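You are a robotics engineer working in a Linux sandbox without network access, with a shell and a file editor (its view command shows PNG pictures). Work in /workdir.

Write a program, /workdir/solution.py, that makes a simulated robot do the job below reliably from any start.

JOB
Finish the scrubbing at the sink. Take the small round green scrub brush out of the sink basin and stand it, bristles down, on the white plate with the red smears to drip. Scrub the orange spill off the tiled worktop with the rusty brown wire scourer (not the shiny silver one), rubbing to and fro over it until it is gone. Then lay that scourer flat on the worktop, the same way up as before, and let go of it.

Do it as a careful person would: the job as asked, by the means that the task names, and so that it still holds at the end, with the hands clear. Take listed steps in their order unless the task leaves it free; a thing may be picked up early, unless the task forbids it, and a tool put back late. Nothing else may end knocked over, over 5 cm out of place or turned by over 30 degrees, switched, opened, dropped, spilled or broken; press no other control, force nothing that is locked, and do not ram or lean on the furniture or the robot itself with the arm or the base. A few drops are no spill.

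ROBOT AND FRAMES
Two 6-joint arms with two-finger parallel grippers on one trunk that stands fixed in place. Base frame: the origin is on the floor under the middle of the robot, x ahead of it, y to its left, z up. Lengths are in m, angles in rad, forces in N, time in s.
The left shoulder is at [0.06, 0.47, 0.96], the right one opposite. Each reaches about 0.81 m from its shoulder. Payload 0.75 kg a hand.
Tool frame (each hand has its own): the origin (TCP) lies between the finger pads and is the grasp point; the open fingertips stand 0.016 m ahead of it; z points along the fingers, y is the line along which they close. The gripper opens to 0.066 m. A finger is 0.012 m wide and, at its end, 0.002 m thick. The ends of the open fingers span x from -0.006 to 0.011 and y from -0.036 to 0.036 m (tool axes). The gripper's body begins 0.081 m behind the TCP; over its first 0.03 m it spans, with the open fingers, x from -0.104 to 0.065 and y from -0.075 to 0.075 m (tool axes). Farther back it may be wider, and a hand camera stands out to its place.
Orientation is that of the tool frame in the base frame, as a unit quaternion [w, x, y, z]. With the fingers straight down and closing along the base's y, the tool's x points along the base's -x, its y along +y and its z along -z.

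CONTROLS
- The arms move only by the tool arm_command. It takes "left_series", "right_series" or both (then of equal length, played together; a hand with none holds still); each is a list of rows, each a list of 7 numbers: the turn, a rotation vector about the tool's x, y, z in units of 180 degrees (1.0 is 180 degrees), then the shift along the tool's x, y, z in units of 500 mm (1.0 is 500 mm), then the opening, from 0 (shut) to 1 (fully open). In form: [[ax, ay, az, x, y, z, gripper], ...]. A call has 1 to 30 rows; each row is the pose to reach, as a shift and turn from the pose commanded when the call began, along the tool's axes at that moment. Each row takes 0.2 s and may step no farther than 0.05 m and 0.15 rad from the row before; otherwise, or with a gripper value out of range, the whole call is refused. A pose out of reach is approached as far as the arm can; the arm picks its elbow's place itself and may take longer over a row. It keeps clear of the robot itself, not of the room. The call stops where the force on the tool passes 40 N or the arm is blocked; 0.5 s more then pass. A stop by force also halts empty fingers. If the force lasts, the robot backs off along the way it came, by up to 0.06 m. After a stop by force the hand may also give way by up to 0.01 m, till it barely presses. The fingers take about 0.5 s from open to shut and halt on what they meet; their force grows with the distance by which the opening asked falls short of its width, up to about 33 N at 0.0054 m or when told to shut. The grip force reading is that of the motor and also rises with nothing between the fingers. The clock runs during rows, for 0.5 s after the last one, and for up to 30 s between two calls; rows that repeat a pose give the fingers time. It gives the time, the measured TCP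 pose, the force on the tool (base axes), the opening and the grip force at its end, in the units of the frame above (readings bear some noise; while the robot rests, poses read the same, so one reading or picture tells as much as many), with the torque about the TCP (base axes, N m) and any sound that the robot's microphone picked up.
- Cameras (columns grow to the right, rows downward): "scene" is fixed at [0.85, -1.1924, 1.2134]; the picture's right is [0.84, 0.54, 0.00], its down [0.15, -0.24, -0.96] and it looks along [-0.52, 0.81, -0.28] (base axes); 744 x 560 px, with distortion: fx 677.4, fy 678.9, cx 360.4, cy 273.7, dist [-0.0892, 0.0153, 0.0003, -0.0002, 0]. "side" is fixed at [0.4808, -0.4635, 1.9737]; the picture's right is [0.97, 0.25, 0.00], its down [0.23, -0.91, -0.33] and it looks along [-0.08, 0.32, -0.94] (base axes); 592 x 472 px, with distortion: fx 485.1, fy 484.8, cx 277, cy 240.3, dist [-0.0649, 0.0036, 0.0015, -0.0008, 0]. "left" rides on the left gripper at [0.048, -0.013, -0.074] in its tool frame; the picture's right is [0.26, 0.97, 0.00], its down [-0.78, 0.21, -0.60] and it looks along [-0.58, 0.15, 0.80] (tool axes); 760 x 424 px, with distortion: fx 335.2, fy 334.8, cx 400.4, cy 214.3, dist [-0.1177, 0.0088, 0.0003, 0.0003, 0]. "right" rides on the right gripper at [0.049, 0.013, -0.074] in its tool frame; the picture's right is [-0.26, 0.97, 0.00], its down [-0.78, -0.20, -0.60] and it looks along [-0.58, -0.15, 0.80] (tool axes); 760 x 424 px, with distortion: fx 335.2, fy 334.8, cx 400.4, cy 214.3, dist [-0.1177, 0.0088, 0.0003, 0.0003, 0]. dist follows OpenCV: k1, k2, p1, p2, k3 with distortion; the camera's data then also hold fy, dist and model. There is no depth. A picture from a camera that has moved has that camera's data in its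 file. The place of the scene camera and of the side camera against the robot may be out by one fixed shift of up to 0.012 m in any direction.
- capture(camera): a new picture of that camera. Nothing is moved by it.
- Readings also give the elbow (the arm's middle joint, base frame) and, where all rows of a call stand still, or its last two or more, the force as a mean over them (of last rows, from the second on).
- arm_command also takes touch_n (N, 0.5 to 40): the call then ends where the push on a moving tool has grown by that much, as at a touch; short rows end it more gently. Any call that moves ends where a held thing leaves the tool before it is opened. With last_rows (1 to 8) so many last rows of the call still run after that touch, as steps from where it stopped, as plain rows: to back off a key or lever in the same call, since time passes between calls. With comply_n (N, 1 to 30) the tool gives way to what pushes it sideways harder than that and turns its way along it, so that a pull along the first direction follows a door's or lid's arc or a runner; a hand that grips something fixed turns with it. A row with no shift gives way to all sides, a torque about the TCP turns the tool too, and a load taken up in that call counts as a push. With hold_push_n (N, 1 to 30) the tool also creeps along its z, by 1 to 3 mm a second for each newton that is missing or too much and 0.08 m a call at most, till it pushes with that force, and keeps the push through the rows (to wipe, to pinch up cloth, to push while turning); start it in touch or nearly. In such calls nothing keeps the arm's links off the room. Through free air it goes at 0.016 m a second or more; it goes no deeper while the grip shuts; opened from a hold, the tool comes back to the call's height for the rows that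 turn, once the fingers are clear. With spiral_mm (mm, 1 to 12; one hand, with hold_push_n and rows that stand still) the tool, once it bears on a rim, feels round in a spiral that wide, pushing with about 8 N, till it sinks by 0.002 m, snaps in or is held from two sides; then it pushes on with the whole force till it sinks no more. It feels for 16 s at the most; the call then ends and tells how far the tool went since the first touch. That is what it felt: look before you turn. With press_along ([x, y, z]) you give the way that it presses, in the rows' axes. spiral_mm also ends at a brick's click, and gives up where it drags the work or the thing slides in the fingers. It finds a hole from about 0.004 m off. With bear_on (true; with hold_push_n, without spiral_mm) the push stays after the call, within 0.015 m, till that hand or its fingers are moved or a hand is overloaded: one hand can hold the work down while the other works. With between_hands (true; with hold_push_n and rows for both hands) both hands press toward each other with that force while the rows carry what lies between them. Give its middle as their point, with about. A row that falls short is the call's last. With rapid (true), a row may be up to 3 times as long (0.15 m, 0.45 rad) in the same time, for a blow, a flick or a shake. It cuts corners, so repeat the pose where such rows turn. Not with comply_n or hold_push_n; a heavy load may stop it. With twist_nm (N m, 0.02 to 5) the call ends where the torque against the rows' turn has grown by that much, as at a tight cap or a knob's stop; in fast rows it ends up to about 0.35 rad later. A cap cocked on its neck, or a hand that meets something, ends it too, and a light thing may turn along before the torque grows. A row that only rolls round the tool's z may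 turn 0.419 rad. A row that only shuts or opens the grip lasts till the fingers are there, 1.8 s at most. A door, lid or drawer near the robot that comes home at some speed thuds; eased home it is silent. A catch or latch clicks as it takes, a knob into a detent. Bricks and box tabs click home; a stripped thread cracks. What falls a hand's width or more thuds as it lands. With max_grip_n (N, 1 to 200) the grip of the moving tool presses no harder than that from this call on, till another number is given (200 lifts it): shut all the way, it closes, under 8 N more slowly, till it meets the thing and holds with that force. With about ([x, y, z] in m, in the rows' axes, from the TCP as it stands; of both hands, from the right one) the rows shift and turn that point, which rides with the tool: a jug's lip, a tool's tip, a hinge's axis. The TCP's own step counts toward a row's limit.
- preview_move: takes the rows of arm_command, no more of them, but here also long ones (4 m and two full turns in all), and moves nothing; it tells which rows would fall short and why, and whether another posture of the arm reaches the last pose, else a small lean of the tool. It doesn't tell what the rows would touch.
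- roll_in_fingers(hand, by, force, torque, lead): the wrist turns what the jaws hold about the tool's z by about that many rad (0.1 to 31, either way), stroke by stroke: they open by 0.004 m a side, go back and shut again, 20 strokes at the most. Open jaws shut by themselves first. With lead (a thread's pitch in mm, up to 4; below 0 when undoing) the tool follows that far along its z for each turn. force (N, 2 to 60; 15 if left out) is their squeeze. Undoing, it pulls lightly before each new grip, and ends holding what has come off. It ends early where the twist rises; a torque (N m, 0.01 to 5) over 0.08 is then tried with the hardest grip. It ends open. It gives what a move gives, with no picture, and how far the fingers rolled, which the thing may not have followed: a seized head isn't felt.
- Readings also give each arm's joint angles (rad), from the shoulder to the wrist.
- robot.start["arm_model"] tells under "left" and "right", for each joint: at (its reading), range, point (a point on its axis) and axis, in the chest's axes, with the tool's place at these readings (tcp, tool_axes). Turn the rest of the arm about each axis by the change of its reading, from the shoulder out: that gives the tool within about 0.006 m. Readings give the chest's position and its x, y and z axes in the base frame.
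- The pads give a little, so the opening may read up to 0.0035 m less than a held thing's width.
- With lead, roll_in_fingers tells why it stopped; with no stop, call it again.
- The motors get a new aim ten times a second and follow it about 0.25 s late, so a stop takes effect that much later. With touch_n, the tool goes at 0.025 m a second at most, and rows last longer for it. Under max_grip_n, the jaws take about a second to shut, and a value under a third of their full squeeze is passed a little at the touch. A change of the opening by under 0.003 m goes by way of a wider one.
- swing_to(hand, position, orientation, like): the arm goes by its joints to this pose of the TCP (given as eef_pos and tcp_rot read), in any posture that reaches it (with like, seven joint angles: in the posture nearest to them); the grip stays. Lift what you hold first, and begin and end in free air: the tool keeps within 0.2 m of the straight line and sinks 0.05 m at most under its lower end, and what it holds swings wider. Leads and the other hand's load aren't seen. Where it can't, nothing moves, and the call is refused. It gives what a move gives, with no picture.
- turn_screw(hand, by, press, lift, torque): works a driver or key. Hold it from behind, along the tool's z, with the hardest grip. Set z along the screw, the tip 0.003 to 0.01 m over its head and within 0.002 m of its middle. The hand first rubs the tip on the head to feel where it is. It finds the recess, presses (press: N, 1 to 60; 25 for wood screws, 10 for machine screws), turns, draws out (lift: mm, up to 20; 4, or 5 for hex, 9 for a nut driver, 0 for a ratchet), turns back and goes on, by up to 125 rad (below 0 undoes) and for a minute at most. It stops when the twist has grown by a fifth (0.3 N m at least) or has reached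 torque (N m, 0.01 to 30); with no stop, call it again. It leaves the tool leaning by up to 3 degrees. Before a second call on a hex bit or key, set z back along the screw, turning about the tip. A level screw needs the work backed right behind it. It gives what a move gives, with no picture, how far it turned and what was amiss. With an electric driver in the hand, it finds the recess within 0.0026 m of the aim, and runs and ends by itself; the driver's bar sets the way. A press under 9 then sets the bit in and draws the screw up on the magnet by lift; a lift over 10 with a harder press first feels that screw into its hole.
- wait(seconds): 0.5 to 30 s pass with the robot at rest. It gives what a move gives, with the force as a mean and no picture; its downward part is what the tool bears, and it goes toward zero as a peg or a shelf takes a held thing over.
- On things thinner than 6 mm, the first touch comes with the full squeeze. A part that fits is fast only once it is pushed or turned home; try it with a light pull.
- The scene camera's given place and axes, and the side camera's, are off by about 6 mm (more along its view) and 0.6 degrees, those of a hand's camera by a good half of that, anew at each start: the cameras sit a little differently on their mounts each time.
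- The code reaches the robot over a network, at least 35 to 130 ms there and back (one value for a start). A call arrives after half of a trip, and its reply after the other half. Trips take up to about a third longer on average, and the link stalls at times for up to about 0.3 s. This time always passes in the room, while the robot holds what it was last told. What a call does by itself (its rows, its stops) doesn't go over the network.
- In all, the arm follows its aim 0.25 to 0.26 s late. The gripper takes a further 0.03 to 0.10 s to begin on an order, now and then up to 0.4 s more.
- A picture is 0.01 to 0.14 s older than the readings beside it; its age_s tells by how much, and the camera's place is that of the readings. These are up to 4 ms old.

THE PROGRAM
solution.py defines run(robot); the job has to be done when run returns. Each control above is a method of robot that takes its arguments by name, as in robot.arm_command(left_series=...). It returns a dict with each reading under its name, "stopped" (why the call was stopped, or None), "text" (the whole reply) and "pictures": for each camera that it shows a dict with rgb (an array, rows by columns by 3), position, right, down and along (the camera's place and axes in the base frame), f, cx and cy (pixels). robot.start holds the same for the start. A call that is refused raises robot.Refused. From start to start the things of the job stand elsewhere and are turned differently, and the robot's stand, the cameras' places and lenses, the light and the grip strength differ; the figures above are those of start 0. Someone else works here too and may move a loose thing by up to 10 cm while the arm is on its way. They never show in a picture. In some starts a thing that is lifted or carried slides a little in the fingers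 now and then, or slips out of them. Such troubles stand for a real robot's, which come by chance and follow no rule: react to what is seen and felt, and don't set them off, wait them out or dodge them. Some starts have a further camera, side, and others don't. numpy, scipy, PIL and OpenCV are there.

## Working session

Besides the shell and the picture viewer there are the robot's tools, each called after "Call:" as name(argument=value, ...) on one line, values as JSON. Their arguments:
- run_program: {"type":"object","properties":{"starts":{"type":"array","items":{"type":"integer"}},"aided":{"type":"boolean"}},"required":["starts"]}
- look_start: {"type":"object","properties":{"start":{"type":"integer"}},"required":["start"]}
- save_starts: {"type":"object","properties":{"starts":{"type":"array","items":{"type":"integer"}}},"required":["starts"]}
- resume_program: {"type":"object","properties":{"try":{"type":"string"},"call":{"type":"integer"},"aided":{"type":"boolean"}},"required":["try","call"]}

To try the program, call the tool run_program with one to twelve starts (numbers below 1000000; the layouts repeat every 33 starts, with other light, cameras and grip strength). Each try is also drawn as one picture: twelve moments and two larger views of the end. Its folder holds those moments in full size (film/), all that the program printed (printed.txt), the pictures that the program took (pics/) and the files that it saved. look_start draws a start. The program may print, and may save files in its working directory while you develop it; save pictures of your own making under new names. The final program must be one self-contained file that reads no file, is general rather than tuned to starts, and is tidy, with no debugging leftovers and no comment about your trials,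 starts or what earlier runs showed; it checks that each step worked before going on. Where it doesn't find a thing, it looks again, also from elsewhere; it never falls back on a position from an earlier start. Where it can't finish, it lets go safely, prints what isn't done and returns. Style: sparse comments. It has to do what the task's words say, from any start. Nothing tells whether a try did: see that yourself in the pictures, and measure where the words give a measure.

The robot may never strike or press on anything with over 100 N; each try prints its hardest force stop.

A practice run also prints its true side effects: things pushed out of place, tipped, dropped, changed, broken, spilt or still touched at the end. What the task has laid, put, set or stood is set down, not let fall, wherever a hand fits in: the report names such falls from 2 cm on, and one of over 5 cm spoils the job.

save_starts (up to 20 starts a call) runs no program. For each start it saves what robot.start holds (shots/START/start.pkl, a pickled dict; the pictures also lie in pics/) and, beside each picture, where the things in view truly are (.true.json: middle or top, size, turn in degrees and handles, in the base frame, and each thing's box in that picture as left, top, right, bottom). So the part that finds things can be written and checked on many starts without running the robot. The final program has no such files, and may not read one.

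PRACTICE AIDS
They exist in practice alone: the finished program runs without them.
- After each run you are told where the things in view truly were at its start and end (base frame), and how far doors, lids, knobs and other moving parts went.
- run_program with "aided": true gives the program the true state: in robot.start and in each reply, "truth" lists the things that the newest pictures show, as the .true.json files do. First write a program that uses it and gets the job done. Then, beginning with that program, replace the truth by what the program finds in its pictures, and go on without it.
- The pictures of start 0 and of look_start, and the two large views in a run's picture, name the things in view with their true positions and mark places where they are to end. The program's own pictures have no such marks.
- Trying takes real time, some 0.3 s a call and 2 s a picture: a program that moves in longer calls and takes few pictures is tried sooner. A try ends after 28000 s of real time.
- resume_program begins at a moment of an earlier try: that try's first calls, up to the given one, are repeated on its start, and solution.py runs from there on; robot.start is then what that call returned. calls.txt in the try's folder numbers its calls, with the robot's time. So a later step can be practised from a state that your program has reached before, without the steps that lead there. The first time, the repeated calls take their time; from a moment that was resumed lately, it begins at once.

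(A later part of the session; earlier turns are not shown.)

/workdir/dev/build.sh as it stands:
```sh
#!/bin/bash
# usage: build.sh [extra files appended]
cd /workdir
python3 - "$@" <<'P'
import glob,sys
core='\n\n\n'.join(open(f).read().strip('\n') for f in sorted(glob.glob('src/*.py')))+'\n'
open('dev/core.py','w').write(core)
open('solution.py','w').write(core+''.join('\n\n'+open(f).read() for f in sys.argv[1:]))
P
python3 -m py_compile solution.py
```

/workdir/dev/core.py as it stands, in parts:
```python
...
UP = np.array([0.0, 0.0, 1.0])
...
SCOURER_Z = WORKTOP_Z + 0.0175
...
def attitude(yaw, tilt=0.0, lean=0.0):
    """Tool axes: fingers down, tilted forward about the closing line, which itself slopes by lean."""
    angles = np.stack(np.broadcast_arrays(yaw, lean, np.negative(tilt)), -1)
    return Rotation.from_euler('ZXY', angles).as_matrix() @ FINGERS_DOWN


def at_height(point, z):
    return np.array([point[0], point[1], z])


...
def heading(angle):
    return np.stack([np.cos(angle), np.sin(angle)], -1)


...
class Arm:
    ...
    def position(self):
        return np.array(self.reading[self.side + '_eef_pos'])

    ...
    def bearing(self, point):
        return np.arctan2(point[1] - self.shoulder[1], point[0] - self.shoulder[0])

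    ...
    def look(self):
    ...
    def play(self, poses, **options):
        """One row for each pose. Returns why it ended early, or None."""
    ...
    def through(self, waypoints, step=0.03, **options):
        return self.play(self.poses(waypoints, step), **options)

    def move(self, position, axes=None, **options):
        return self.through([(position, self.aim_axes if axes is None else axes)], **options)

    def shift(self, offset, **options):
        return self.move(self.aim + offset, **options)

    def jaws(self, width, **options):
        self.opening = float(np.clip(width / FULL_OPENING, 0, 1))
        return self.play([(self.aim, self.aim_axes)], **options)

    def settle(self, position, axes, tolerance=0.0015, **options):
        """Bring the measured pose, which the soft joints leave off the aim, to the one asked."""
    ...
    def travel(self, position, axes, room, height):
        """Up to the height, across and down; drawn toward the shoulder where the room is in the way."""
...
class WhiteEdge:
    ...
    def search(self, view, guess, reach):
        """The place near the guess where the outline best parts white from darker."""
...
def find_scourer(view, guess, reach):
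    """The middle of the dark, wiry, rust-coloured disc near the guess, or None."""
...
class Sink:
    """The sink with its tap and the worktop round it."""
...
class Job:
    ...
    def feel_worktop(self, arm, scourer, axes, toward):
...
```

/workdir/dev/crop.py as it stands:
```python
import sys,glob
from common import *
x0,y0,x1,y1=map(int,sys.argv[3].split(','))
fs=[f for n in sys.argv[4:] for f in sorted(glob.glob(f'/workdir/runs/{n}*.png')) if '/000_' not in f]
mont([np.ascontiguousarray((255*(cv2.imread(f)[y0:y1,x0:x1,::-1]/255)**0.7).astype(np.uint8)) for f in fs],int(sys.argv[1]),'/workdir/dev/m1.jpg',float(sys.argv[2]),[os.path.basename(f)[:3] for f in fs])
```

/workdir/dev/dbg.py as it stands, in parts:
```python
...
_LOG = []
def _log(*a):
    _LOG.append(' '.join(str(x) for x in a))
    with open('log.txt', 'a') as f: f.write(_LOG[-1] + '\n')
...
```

```bash
cd /workdir && grep -h "^@" runs/013_start9/log.txt runs/013_start14/log.txt | cut -c1-140; python3 dev/crop.py 7 0.8 220,0,570,280 '013_start9/pics/*right' '013_start14/pics/*right'
```

```text
@ rise 0.0021999999999999797
@----- 0.934 6
@ seen [0.3755 0.2917 0.9205]
@ seen [0.3762 0.2922 0.9205]
@ down [0.3776, 0.2947, 0.9368] Fz 11.0 w 0.0659 0.1   [0.382, 0.296, 0.919], None)
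@ shut [0.3771, 0.2944, 0.9354] Fz 10.3 w 0.0548 4.4  
@ shut [0.377, 0.2945, 0.9353] Fz 10.2 w 0.0548 3.3   [0.381, 0.295, 0.919], None)
@ up [0.3756, 0.2968, 0.9653] Fz -7.3 w 0.0437 4.2  
@ waited [0.3761, 0.2974, 0.9679] Fz -0.2 w 0.0284 0.3 in row 5   [0.398, 0.37, 0.92], None)
@ lowered [0.3793, 0.2943, 0.9429] Fz 5.4 w 0.0 14.5  
@ rubbed [0.3785, 0.2923, 0.9341] Fz -0.5 w 0.0 14.5   [0.398, 0.37, 0.92], None)
@ rubbed [0.3792, 0.2964, 0.9326] Fz -1.2 w 0.0 14.4   [0.398, 0.37, 0.92], None)
@ raised [0.378, 0.2944, 0.9496] Fz -0.6 w 0.0 13.9  
@ open [0.3779, 0.2952, 0.9496] Fz 0.1 w 0.0659 0.1   [0.398, 0.37, 0.92], None)
@ off [0.3771, 0.2964, 0.984] Fz -8.1 w 0.0659 0.0   [0.398, 0.37, 0.92], None)
@----- 0.934 12
@ seen [0.3867 0.3668 0.9205]
@ seen [0.3933 0.3634 0.9205]
@ down [0.3957, 0.3671, 0.9361] Fz 10.0 w 0.0659 0.0   [0.397, 0.371, 0.923], None)
@ shut [0.3953, 0.3669, 0.9344] Fz 7.8 w 0.0413 7.3  
@ shut [0.3954, 0.3673, 0.9343] Fz 8.8 w 0.0383 8.3   [0.397, 0.372, 0.921], None)
@ up [0.3929, 0.3678, 0.9636] Fz -8.8 w 0.0329 4.9  
@ waited [0.3934, 0.3681, 0.9655] Fz -4.1 w 0.0149 9.0   [0.39, 0.38, 0.939], None)
@ lowered [0.3986, 0.3666, 0.946] Fz 9.4 w 0.0135 9.3  
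@ rubbed [0.401, 0.3625, 0.9417] Fz 7.1 w 0.0092 11.0   [0.397, 0.375, 0.921], None)
@ rubbed [0.3983, 0.3685, 0.9401] Fz 5.9 w 0.0035 12.0   [0.394, 0.387, 0.924], None)
@ raised [0.3968, 0.3677, 0.9458] Fz -6.8 w 0.0016 12.0  
@ open [0.3977, 0.3674, 0.9476] Fz -6.0 w 0.0659 0.0   [0.374, 0.408, 0.921], None)
@ off [0.3972, 0.3676, 0.9807] Fz -8.9 w 0.0659 0.1   [0.372, 0.409, 0.92], None)
@ rise -0.000500000000000056
@----- 0.934 9
@ seen [0.3904 0.2308 0.9205]
@ seen [0.3904 0.2318 0.9205]
@ down [0.392, 0.2337, 0.9341] Fz 9.8 w 0.066 0.0   [0.392, 0.235, 0.919], None)
@ shut [0.392, 0.2342, 0.9324] Fz 9.2 w 0.0497 6.1  
@ shut [0.392, 0.2342, 0.9323] Fz 7.3 w 0.0497 5.7   [0.391, 0.235, 0.919], None)
@ up [0.3896, 0.2362, 0.9586] Fz -9.7 w 0.0406 1.6  
@ waited [0.3908, 0.236, 0.9619] Fz -6.6 w 0.0023 5.1   [0.387, 0.245, 0.929], None)
@ lowered [0.3936, 0.2338, 0.9444] Fz 9.4 w 0.0006 32.7  
@ rubbed [0.4016, 0.2281, 0.9314] Fz 1.3 w 0.0 25.3 in row 7   [0.371, 0.247, 0.935], None)
@ rubbed [0.3913, 0.2364, 0.9365] Fz -3.7 w 0.0 25.5   [0.355, 0.265, 0.92], None)
@ raised [0.3924, 0.235, 0.9432] Fz -0.1 w 0.0 25.9  
@ open [0.3923, 0.2351, 0.9441] Fz 1.1 w 0.0658 0.0   [0.337, 0.278, 0.92], None)
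@ off [0.3898, 0.2367, 0.9816] Fz -8.6 w 0.0658 0.0   [0.337, 0.278, 0.92], None)
@----- 0.931 16
@ seen [0.335  0.2704 0.9205]
@ seen [0.3362 0.2734 0.9205]
@ down [0.3381, 0.2751, 0.9298] Fz 11.6 w 0.066 0.5   [0.337, 0.277, 0.919], None)
@ shut [0.3381, 0.2754, 0.9282] Fz 11.8 w 0.0384 10.7  
@ shut [0.338, 0.2755, 0.9281] Fz 12.0 w 0.0343 13.0   [0.338, 0.277, 0.918], None)
@ up [0.3336, 0.2784, 0.9646] Fz -10.3 w 0.0198 3.5  
@ waited [0.334, 0.2781, 0.9668] Fz 2.9 w 0.0 19.7 in row 5   [0.288, 0.304, 0.92], None)
@ lowered [0.3394, 0.2742, 0.9405] Fz 7.5 w 0.0 19.5  
@ rubbed [0.3404, 0.2738, 0.9288] Fz -0.4 w 0.0 19.5   [0.279, 0.311, 0.92], None)
@ rubbed [0.3388, 0.2763, 0.9303] Fz -3.9 w 0.0 19.3   [0.279, 0.311, 0.92], None)
@ raised [0.3384, 0.2755, 0.9449] Fz 0.0 w 0.0 19.4  
@ open [0.3374, 0.2756, 0.9458] Fz -3.1 w 0.066 0.0   [0.279, 0.311, 0.92], None)
@ off [0.3369, 0.2757, 0.9812] Fz -9.7 w 0.066 0.0   [0.279, 0.311, 0.92], None)
```

View /workdir/dev/m1.jpg

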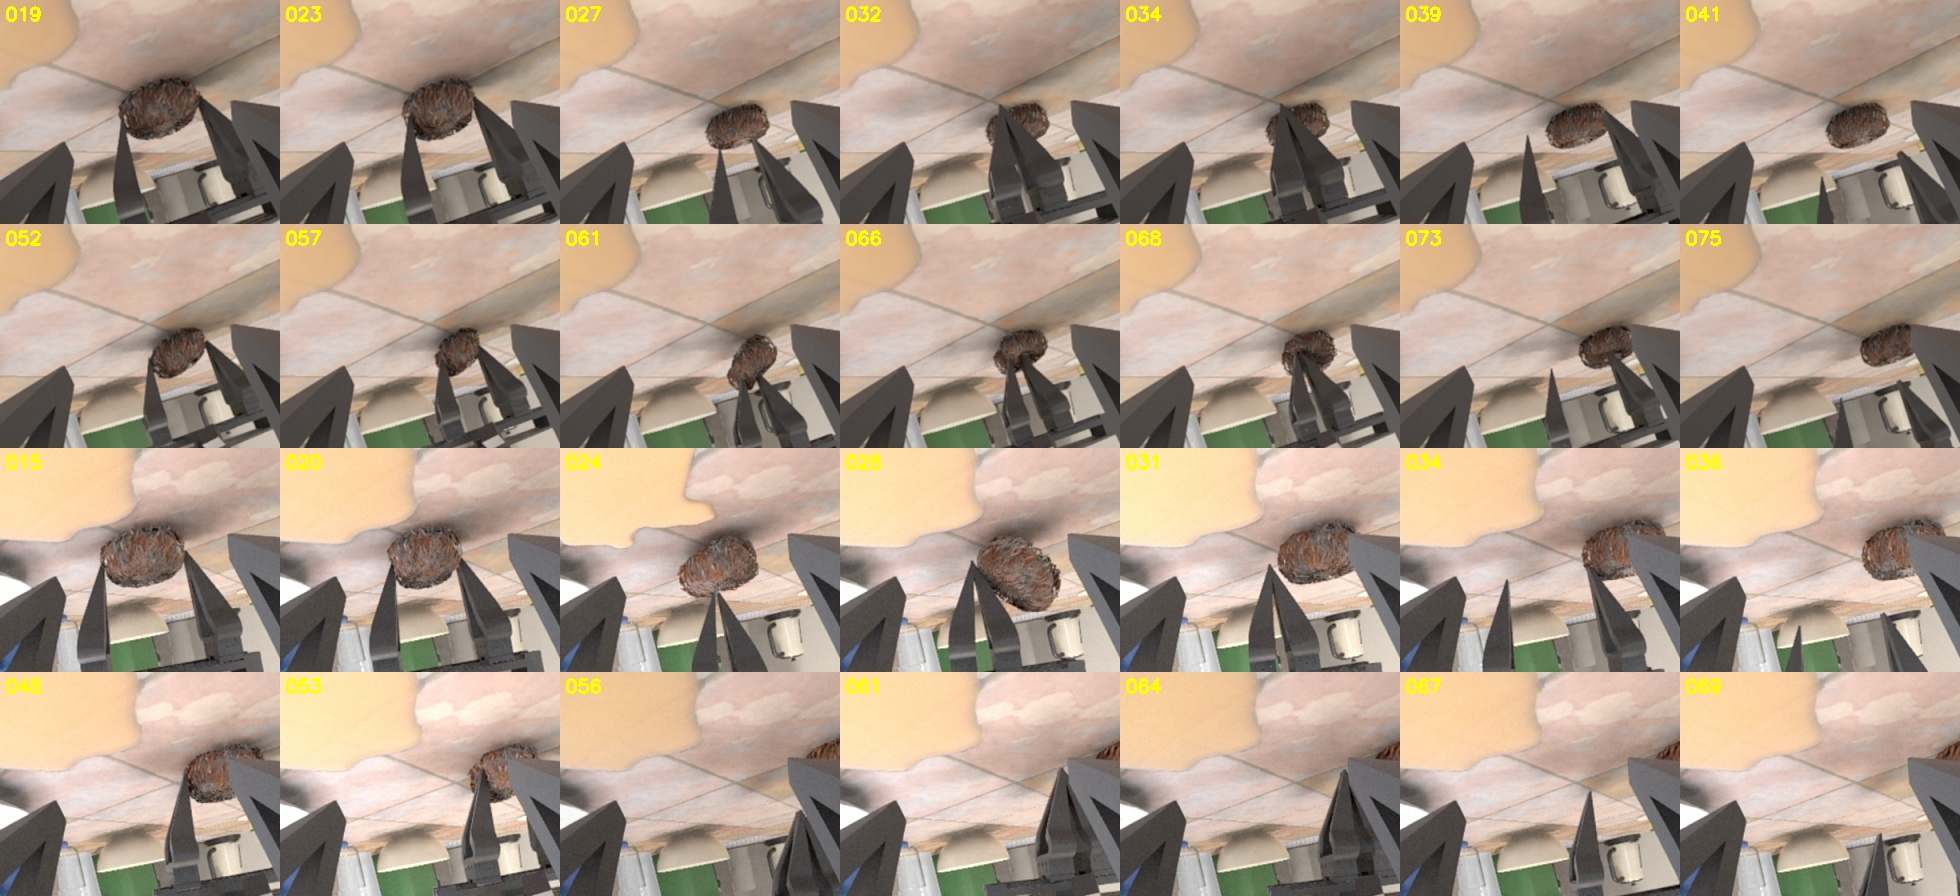

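```bash
cd /workdir && cat > dev/e4.py <<'P'
def _run(robot):
    T={t['name']:np.array(t['centre']) for t in robot.start['truth'] if 'centre' in t}
    job=Job(robot); P=T['side plate'][:2]; job.plate=P; job.sink=Sink(P+[-0.16,-0.145]); S=P+[-0.165,-0.005]
    arm,w=job.left,job.right
    sc=at_height(T['worn rusty scourer'],SCOURER_Z); b=w.bearing(sc)
    first=abs(sc[0]-0.382)<0.002
    axes=attitude(b-0.15,0); tip=axes@[0.003,0,0.016]
    rise=job.feel_worktop(arm,sc,axes,P+[-0.2,0.3]); _log('@ rise',rise)
    arm.travel(sc-tip+UP*0.04,axes,job.room,0.99)
    def note(tag,pic=False):
        r=arm.reading; tr=''
        if pic: w.look(); tr=((np.array(eval(_LOG[-1].split("'worn rusty',")[-1].split(']')[0]+']'))-arm.position-tip)@axes*1000).round()
        _log('@',tag,r['time'],r['left_eef_pos'],'Fz',r['left_force'][2],'w',r['left_grip_width'],r['left_finger_force'],(r['stopped'] or '')[8:45],tr)
    def centre():
        nonlocal sc
        for back in (0.035,0.025):
            v=arm.look(); v.position-=UP*rise; sc=find_scourer(v,sc,0.15); arm.settle(sc-tip+UP*(back+rise),axes)
    if first:
        w.travel(at_height(sc[:2]-0.135*heading(b),0.965),attitude(b+0.05,0.85),job.room,1.02)
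        for wd in (0.06,0.054):
            _log('@-----',wd); centre()
            arm.settle(at_height(sc-tip,0.9215+rise),axes,0.003); note('down',True)
            arm.jaws(wd); note('shut',True); low=arm.position
            arm.move(low+UP*0.04,step=0.02); note('up',True); arm.play([(arm.aim,arm.aim_axes)]*10); note('waited',True)
            arm.move(at_height(low,0.922+rise),step=0.015); note('lowered',True)
            arm.jaws(0.048); arm.move(at_height(low,0.958+rise),step=0.002); note('raised',True)
            arm.jaws(0.066); arm.shift(UP*0.04); note('off',True)
    else:
        w.travel(at_height(S-0.2*heading(b),1.02),attitude(b,0.6),job.room,1.02)
        centre(); arm.jaws(0.04)
        arm.settle(at_height(sc-tip,0.942+rise),axes,0.002); note('down',True)
        arm.jaws(0.022); note('shut',True); arm.look()
        c=at_height(S,0.942+rise); arm.move(c,step=0.025); note('dragged',True)
        for u in (axes[:,0],axes[:,1],axes[:,0],axes[:,1]):
            arm.through([(c+[-0.01,0,0]+u*k,arm.aim_axes) for k in (0.035,-0.035,0.035,-0.035,0)],step=0.025); note('rubbed',True)
        arm.look(); arm.shift(UP*0.04,step=0.005); note('raised',True)
        arm.jaws(0.066); arm.shift(UP*0.04); note('off',True)
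P
dev/build.sh dev/dbg.py dev/e4.py
```

```text
(no output)
```

Call:
run_program(starts=[9,14], aided=true)

```text
start 9: the program ran to its end; ended at 52 s after 52 calls; force stops 0; side effects: old scourer tipped; old scourer is still touched; picture: runs/014_start9/film.png
truly, at the start (base frame, m): palm scrub brush middle [0.501, -0.174, 0.723], turned 27.0 degrees; side plate middle [0.55, 0.12, 0.913], turned -90.0 degrees; worn rusty scourer middle [0.382, 0.295, 0.92], turned 27.0 degrees; cereal bowl middle [0.6, 0.5, 0.937], turned -90.0 degrees; dish brush middle [0.685, 0.275, 0.923], turned -86.0 degrees; top drawer middle [0.552, 0.32, 0.767], slid to 0.0 (shut 0.0, open 0.64); mug middle [0.785, 0.33, 0.95], turned -120.0 degrees; tumbler middle [0.76, 0.46, 0.949], turned -90.0 degrees; steel scourer middle [0.78, 0.17, 0.92], turned -90.0 degrees
truly, at the end (base frame, m): palm scrub brush middle [0.501, -0.174, 0.723], turned 27.0 degrees; side plate middle [0.55, 0.12, 0.913], turned -90.0 degrees; worn rusty scourer middle [0.411, 0.285, 0.943]; tiled worktop top [0.62, 0.77, 0.903], turned -90.0 degrees; top drawer middle [0.552, 0.32, 0.767], slid to 0.0 (shut 0.0, open 0.64); dish brush middle [0.685, 0.275, 0.923], turned -86.0 degrees; cereal bowl middle [0.6, 0.5, 0.937], turned -90.0 degrees; mug middle [0.785, 0.33, 0.95], turned -120.0 degrees; steel scourer middle [0.78, 0.17, 0.92], turned -90.0 degrees; tumbler middle [0.76, 0.46, 0.949], turned -90.0 degrees
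truly, parts that move: top drawer slides from 0 (shut) to 640 (open) mm: 0 at the start, 0 to 0 on the way, 0 at the end; second drawer slides from 0 (shut) to 640 (open) mm: 0 at the start, 0 to 0 on the way, 0 at the end
real 153 s; failures: []

start 14: the program ran to its end; ended at 42 s after 37 calls; force stops 0; side effects: worn rusty scourer was let fall 2 cm into its place; picture: runs/014_start14/film.png
truly, at the start (base frame, m): palm scrub brush middle [0.694, -0.185, 0.723], turned -113.0 degrees; side plate middle [0.55, 0.12, 0.913], turned -90.0 degrees; worn rusty scourer middle [0.391, 0.235, 0.92], turned 12.0 degrees; tiled worktop top [0.62, 0.77, 0.903], turned -90.0 degrees; dish brush middle [0.685, 0.275, 0.923], turned -86.0 degrees; top drawer middle [0.552, 0.32, 0.767], slid to 0.0 (shut 0.0, open 0.64)
truly, at the end (base frame, m): palm scrub brush middle [0.694, -0.185, 0.723], turned -113.0 degrees; side plate middle [0.55, 0.12, 0.913], turned -90.0 degrees; worn rusty scourer middle [0.405, 0.249, 0.921]; tiled worktop top [0.62, 0.77, 0.903], turned -90.0 degrees; dish brush middle [0.685, 0.275, 0.923], turned -86.0 degrees; top drawer middle [0.552, 0.32, 0.767], slid to 0.0 (shut 0.0, open 0.64); steel scourer middle [0.78, 0.17, 0.92], turned -90.0 degrees; cereal bowl middle [0.6, 0.5, 0.937], turned -90.0 degrees
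truly, parts that move: top drawer slides from 0 (shut) to 640 (open) mm: 0 at the start, 0 to 0 on the way, 0 at the end; second drawer slides from 0 (shut) to 640 (open) mm: 0 at the start, 0 to 0 on the way, 0 at the end
real 101 s; failures: []
```

```bash
cd /workdir && grep -h "^@" runs/014_start9/log.txt runs/014_start14/log.txt | cut -c1-140; python3 dev/crop.py 6 0.8 200,0,600,280 '014_start9/pics/*right' '014_start14/pics/*right'
```

```text
@ rise 0.0020000000000000018
@----- 0.06
@ down 19.4 [0.3788, 0.2947, 0.9221] Fz 5.5 w 0.0659 0.0  [ -5.  -3. -17.]
@ shut 20.9 [0.379, 0.2947, 0.9208] Fz 9.1 w 0.0594 0.1  [ -7.  -2. -22.]
@ up 22.1 [0.3769, 0.2957, 0.9504] Fz -7.6 w 0.0597 0.3  [-10.  -1. -13.]
@ waited 24.8 [0.3774, 0.2956, 0.952] Fz -8.1 w 0.0597 0.0  [-20.  -9.  -0.]
@ lowered 26.0 [0.3808, 0.2951, 0.9284] Fz 5.7 w 0.0597 0.4  [-21.  -5. -17.]
@ raised 32.5 [0.3768, 0.2954, 0.9487] Fz -2.0 w 0.051 1.5  [-21.  -7.  -5.]
@ off 34.5 [0.3785, 0.2953, 0.9884] Fz -8.6 w 0.0659 0.0  [-14. -35.  51.]
@----- 0.054
@ down 40.2 [0.4103, 0.2847, 0.9234] Fz 9.8 w 0.0659 0.0  [ -6.  -4. -12.]
@ shut 41.9 [0.4099, 0.2845, 0.9212] Fz 5.4 w 0.0521 4.5  [ -6.  -4. -13.]
@ up 43.7 [0.4092, 0.2844, 0.9493] Fz -6.5 w 0.0524 2.5  [-8. -3. -3.]
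@ waited 46.9 [0.41, 0.2843, 0.9508] Fz -0.3 w 0.0572 2.3  [-7. -2. -2.]
@ lowered 48.6 [0.4113, 0.2831, 0.9306] Fz 6.2 w 0.0578 1.6  [-7. -3. -7.]
@ raised 50.5 [0.4114, 0.2827, 0.93] Fz 2.5 w 0.0475 5.2 in row 2 (left hand): the held thing  [-7. -4. -8.]
@ off 52.3 [0.4085, 0.2843, 0.9581] Fz -9.1 w 0.0659 0.3  [-5. -2. -1.]
@ rise 0.0
@ down 20.5 [0.3926, 0.2339, 0.943] Fz 9.1 w 0.04 0.1  [-4.  2.  9.]
@ shut 22.3 [0.3919, 0.2336, 0.9419] Fz 9.3 w 0.0215 3.6  [-4.  3.  8.]
@ dragged 24.4 [0.3885, 0.1183, 0.9475] Fz -4.1 w 0.0215 0.0  [-121.   59.   10.]
@ rubbed 27.7 [0.377, 0.1173, 0.9354] Fz -6.2 w 0.0215 0.1  [-128.   50.   -2.]
@ rubbed 30.9 [0.3795, 0.1157, 0.9309] Fz 1.1 w 0.0215 0.0  [-128.   53.   -6.]
@ rubbed 34.1 [0.3792, 0.1174, 0.9387] Fz -6.0 w 0.0215 0.0  [-127.   52.    2.]
@ rubbed 37.4 [0.3787, 0.1151, 0.931] Fz 0.5 w 0.0215 0.1  [-129.   53.   -6.]
@ raised 39.6 [0.3769, 0.1161, 0.9665] Fz -8.6 w 0.0215 0.0  [-129.   50.   29.]
@ off 41.8 [0.3775, 0.1147, 1.0068] Fz -9.1 w 0.0657 0.2  [-130.   52.   70.]
```

View /workdir/dev/m1.jpg

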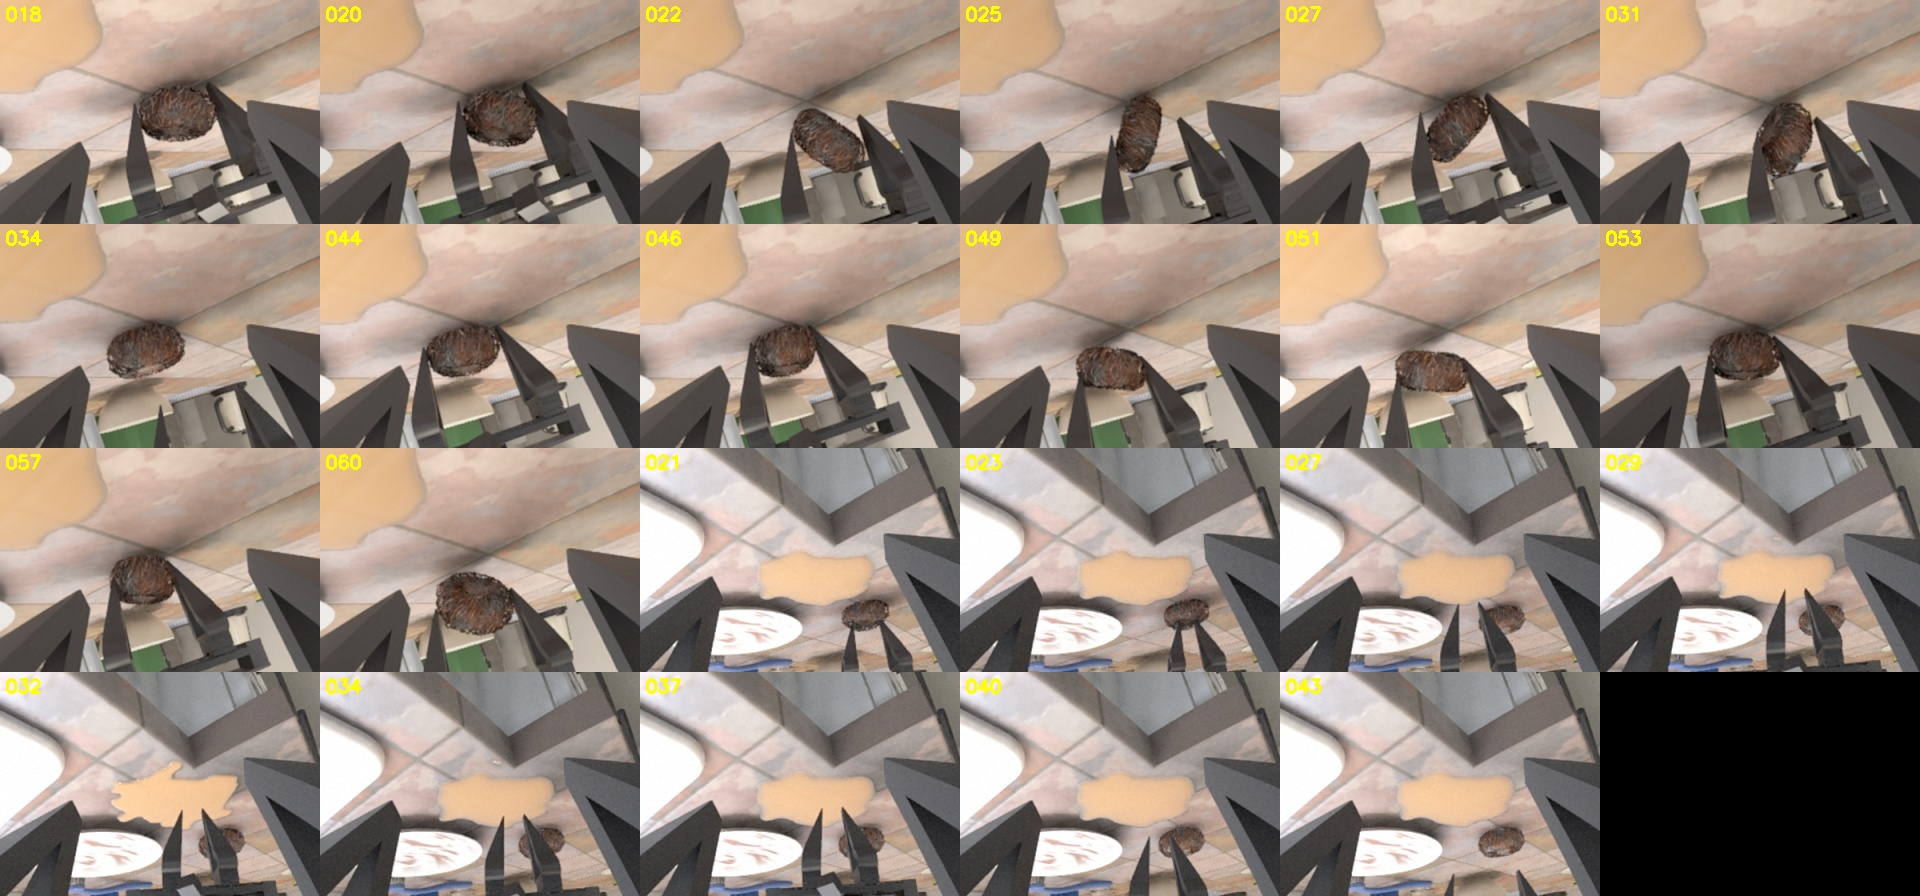

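```bash
cd /workdir && cat > dev/e4.py <<'P'
import re
def _run(robot):
    T={t['name']:np.array(t['centre']) for t in robot.start['truth'] if 'centre' in t}
    job=Job(robot); P=T['side plate'][:2]; job.plate=P; job.sink=Sink(P+[-0.16,-0.145]); S=P+[-0.165,-0.005]
    arm,w=job.left,job.right
    sc=at_height(T['worn rusty scourer'],SCOURER_Z); b=w.bearing(sc)
    first=abs(sc[0]-0.382)<0.002
    axes=attitude(0,0); tip=axes@[TIPX,0,0.016]
    rise=job.feel_worktop(arm,sc,axes,P+[-0.2,0.3]); _log('@ rise',rise)
    arm.travel(sc-tip+UP*0.04,axes,job.room,0.99)
    w.travel(at_height(sc[:2]+[-0.15,-0.2],0.985),attitude(0.95,0.8),job.room,1.02)
    def note(tag,pic=False):
        r=arm.reading; tr=''
        if pic: w.look(); tr=((np.array(eval(_LOG[-1].split("'worn rusty',")[-1].split(']')[0]+']'))-arm.position-tip)@axes*1000).round()
        _log('@',tag,r['time'],r['left_eef_pos'],'Fz',r['left_force'][2],'w',r['left_grip_width'],r['left_finger_force'],tr)
        return tr
    def go(way,step):
        poses=arm.poses(way,step)
        while poses:
            why=arm.play(poses)
            if not why: break
            _log('@   ',why[:60]); poses=poses[int(re.search(r'row (\d+)',why).group(1)):]
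    for land,wd,z in CONFIGS[0 if first else 1]:
        _log('@-----',land,wd,z)
        for back in (0.035,0.025):
            v=arm.look(); v.position-=UP*rise; sc=find_scourer(v,sc,0.15); arm.settle(sc-tip+UP*(back+rise),axes)
        if land<0.066: arm.jaws(land)
        arm.settle(at_height(sc-tip,z+rise),axes,0.002)
        arm.jaws(wd); note('shut',True); c=at_height(arm.position,z+rise-0.003)
        for u in (1,1,1,0,0,1):
            go([(c+axes[:,u]*k,arm.aim_axes) for k in (0.035,-0.035,0.035,-0.035,0)],0.025); o=note('rubbed '+'xy'[u],True)
            c[2]+=0.7*(z+rise-arm.position[2])
            if np.abs(o[:2]).max()>20: break
        arm.look()
        if wd<0.03: arm.jaws(min(land,0.036))
        go([(at_height(arm.position,0.959+rise),arm.aim_axes)],0.003); note('raised',True)
        arm.jaws(0.066); arm.shift(UP*0.04); note('off',True); sc=at_height(arm.position,SCOURER_Z)
TIPX=0.005
CONFIGS=[[(0.066,0,0.925),(0.045,0.03,0.936)],[(0.066,0.035,0.930),(0.03,0,0.936)]]
P
dev/build.sh dev/dbg.py dev/e4.py
```

```text
(no output)
```

Call:
run_program(starts=[9,22], aided=true)

```text
start 9: the program ran to its end; ended at 87 s after 73 calls; force stops 0; side effects: old scourer tipped; picture: runs/015_start9/film.png
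truly, at the start (base frame, m): palm scrub brush middle [0.501, -0.174, 0.723], turned 27.0 degrees; side plate middle [0.55, 0.12, 0.913], turned -90.0 degrees; worn rusty scourer middle [0.382, 0.295, 0.92], turned 27.0 degrees; cereal bowl middle [0.6, 0.5, 0.937], turned -90.0 degrees; dish brush middle [0.685, 0.275, 0.923], turned -86.0 degrees; top drawer middle [0.552, 0.32, 0.767], slid to 0.0 (shut 0.0, open 0.64); mug middle [0.785, 0.33, 0.95], turned -120.0 degrees; tumbler middle [0.76, 0.46, 0.949], turned -90.0 degrees; steel scourer middle [0.78, 0.17, 0.92], turned -90.0 degrees
truly, at the end (base frame, m): palm scrub brush middle [0.501, -0.174, 0.723], turned 27.0 degrees; side plate middle [0.55, 0.12, 0.913], turned -90.0 degrees; worn rusty scourer middle [0.436, 0.345, 0.923]; tiled worktop top [0.62, 0.77, 0.903], turned -90.0 degrees; top drawer middle [0.552, 0.32, 0.767], slid to 0.0 (shut 0.0, open 0.64); dish brush middle [0.685, 0.275, 0.923], turned -86.0 degrees; cereal bowl middle [0.6, 0.5, 0.937], turned -90.0 degrees; mug middle [0.785, 0.33, 0.95], turned -120.0 degrees; tumbler middle [0.76, 0.46, 0.949], turned -90.0 degrees; steel scourer middle [0.78, 0.17, 0.92], turned -90.0 degrees; second drawer middle [0.552, 0.32, 0.614], slid to 0.0 (shut 0.0, open 0.64)
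truly, parts that move: top drawer slides from 0 (shut) to 640 (open) mm: 0 at the start, 0 to 0 on the way, 0 at the end; second drawer slides from 0 (shut) to 640 (open) mm: 0 at the start, 0 to 0 on the way, 0 at the end
real 236 s; failures: []

start 22: the program ran to its end; ended at 22 s after 16 calls; force stops 0; side effects: old scourer is still touched; picture: runs/015_start22/film.png
truly, at the start (base frame, m): palm scrub brush middle [0.533, -0.184, 0.723], turned -2.0 degrees; side plate middle [0.55, 0.12, 0.913], turned -90.0 degrees; worn rusty scourer middle [0.449, 0.326, 0.92], turned 167.0 degrees; dish brush middle [0.685, 0.275, 0.923], turned -86.0 degrees; top drawer middle [0.552, 0.32, 0.767], slid to 0.0 (shut 0.0, open 0.64)
truly, at the end (base frame, m): palm scrub brush middle [0.533, -0.184, 0.723], turned -2.0 degrees; side plate middle [0.55, 0.12, 0.913], turned -90.0 degrees; worn rusty scourer middle [0.449, 0.315, 0.921]; tiled worktop top [0.62, 0.77, 0.903], turned -90.0 degrees; top drawer middle [0.552, 0.32, 0.767], slid to 0.0 (shut 0.0, open 0.64); cereal bowl middle [0.6, 0.5, 0.937], turned -90.0 degrees; dish brush middle [0.685, 0.275, 0.923], turned -86.0 degrees; mug middle [0.785, 0.33, 0.95], turned -120.0 degrees; tumbler middle [0.76, 0.46, 0.949], turned -90.0 degrees; steel scourer middle [0.78, 0.17, 0.92], turned -90.0 degrees; fork middle [0.745, 0.65, 0.914], turned -88.0 degrees; spray bottle middle [0.895, 0.28, 1.038], turned -110.0 degrees; rubber sink stopper middle [0.37, 0.75, 0.917], turned -90.0 degrees
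truly, parts that move: top drawer slides from 0 (shut) to 640 (open) mm: 0 at the start, 0 to 0 on the way, 0 at the end; second drawer slides from 0 (shut) to 640 (open) mm: 0 at the start, 0 to 0 on the way, 0 at the end
lplay
    why = _play(a, poses, **o); r = a.reading; h = a.side
  File "solution.py", line 320, in play
    self.reading = self.robot.arm_command(**{self.side + '_series': rows}, **options)
                   ~~~~~~~~~~~~~~~~~~~~~~^^^^^^^^^^^^^^^^^^^^^^^^^^^^^^^^^^^^^^^^^^^^
  File "solution.py", line 844, in call
    r = getattr(s.r, name)(**k)
           ~~~~~~~~~~~~^^
Refused: row 1 steps farther than a row can; nothing moved

real 39 s; failures: []
```

```bash
cd /workdir && grep -h "^@" runs/015_start9/log.txt runs/015_start22/log.txt | cut -c1-140; python3 dev/crop.py 10 0.8 240,0,480,280 '015_start9/pics/*right' '015_start22/pics/*right'
```

```text
@ rise 0.0013999999999999568
@----- 0.066 0 0.925
@ shut 20.6 [0.3834, 0.3019, 0.9253] Fz 9.0 w 0.02 27.5 [ -5.  -3. -10.]
@ rubbed y 23.8 [0.3834, 0.2999, 0.9209] Fz 3.7 w 0.0181 26.9 [ -4.  -4. -17.]
@ rubbed y 27.1 [0.3841, 0.2979, 0.9248] Fz 3.6 w 0.0175 25.8 [ -3.  -4. -14.]
@ rubbed y 30.3 [0.383, 0.296, 0.9251] Fz 3.5 w 0.0175 26.6 [ -3.  -4. -15.]
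@ rubbed x 33.5 [0.3856, 0.3014, 0.9261] Fz 2.9 w 0.0178 25.7 [ -3.  -3. -14.]
@ rubbed x 36.8 [0.3868, 0.3014, 0.9258] Fz 3.0 w 0.0178 25.1 [ -3.  -3. -14.]
@ rubbed y 40.0 [0.384, 0.2973, 0.9252] Fz 3.1 w 0.0175 25.4 [ -3.  -3. -15.]
@ raised 45.2 [0.3816, 0.3002, 0.9492] Fz -6.4 w 0.0365 5.9 [-5.  2.  1.]
@ off 47.2 [0.3835, 0.2995, 0.9876] Fz -8.2 w 0.0659 0.1 [-1.  2.  3.]
@----- 0.045 0.03 0.936
@ shut 58.6 [0.432, 0.3012, 0.9374] Fz 3.8 w 0.0348 4.5 [ 0.  5. -2.]
@    stopped in row 2 (left hand): the held thing left the tool; 
@    stopped in row 2 (left hand): the held thing left the tool; 
@    stopped in row 3 (left hand): the held thing left the tool; 
@    stopped in row 2 (left hand): the held thing left the tool; 
@    stopped in row 2 (left hand): the held thing left the tool; 
@    stopped in row 2 (left hand): the held thing left the tool; 
@ rubbed y 64.1 [0.4353, 0.2994, 0.9432] Fz 3.5 w 0.0335 3.6 [ 0.  4. -2.]
@    stopped in row 2 (left hand): the held thing left the tool; 
@ rubbed y 68.3 [0.4343, 0.301, 0.9308] Fz 3.2 w 0.0292 3.5 [ -2.  -3. -15.]
@ rubbed y 72.1 [0.4315, 0.2982, 0.9275] Fz 0.0 w 0.0329 1.0 [ -1.  -4. -24.]
@ rubbed x 75.8 [0.4322, 0.2986, 0.9327] Fz 0.0 w 0.0329 0.9 [ -2.  -5. -22.]
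@ rubbed x 79.6 [0.4324, 0.301, 0.9362] Fz -4.2 w 0.0286 3.5 [ -4.  -4. -22.]
@ rubbed y 82.9 [0.432, 0.2983, 0.9347] Fz -0.8 w 0.0289 3.9 [ -3.  -4. -22.]
@ raised 84.6 [0.4308, 0.2982, 0.9451] Fz -8.7 w 0.0289 3.1 [ -3.  -4. -22.]
@ off 86.6 [0.4324, 0.2968, 0.9847] Fz -8.2 w 0.0659 0.0 [-13.  41.  44.]
@ rise 0.0010000000000000009
@----- 0.066 0.035 0.93
@ shut 19.4 [0.4538, 0.3298, 0.93] Fz 1.5 w 0.0379 10.6 [-0.  0. -5.]
@    stopped in row 7 (left hand): the held thing left the tool; 
```

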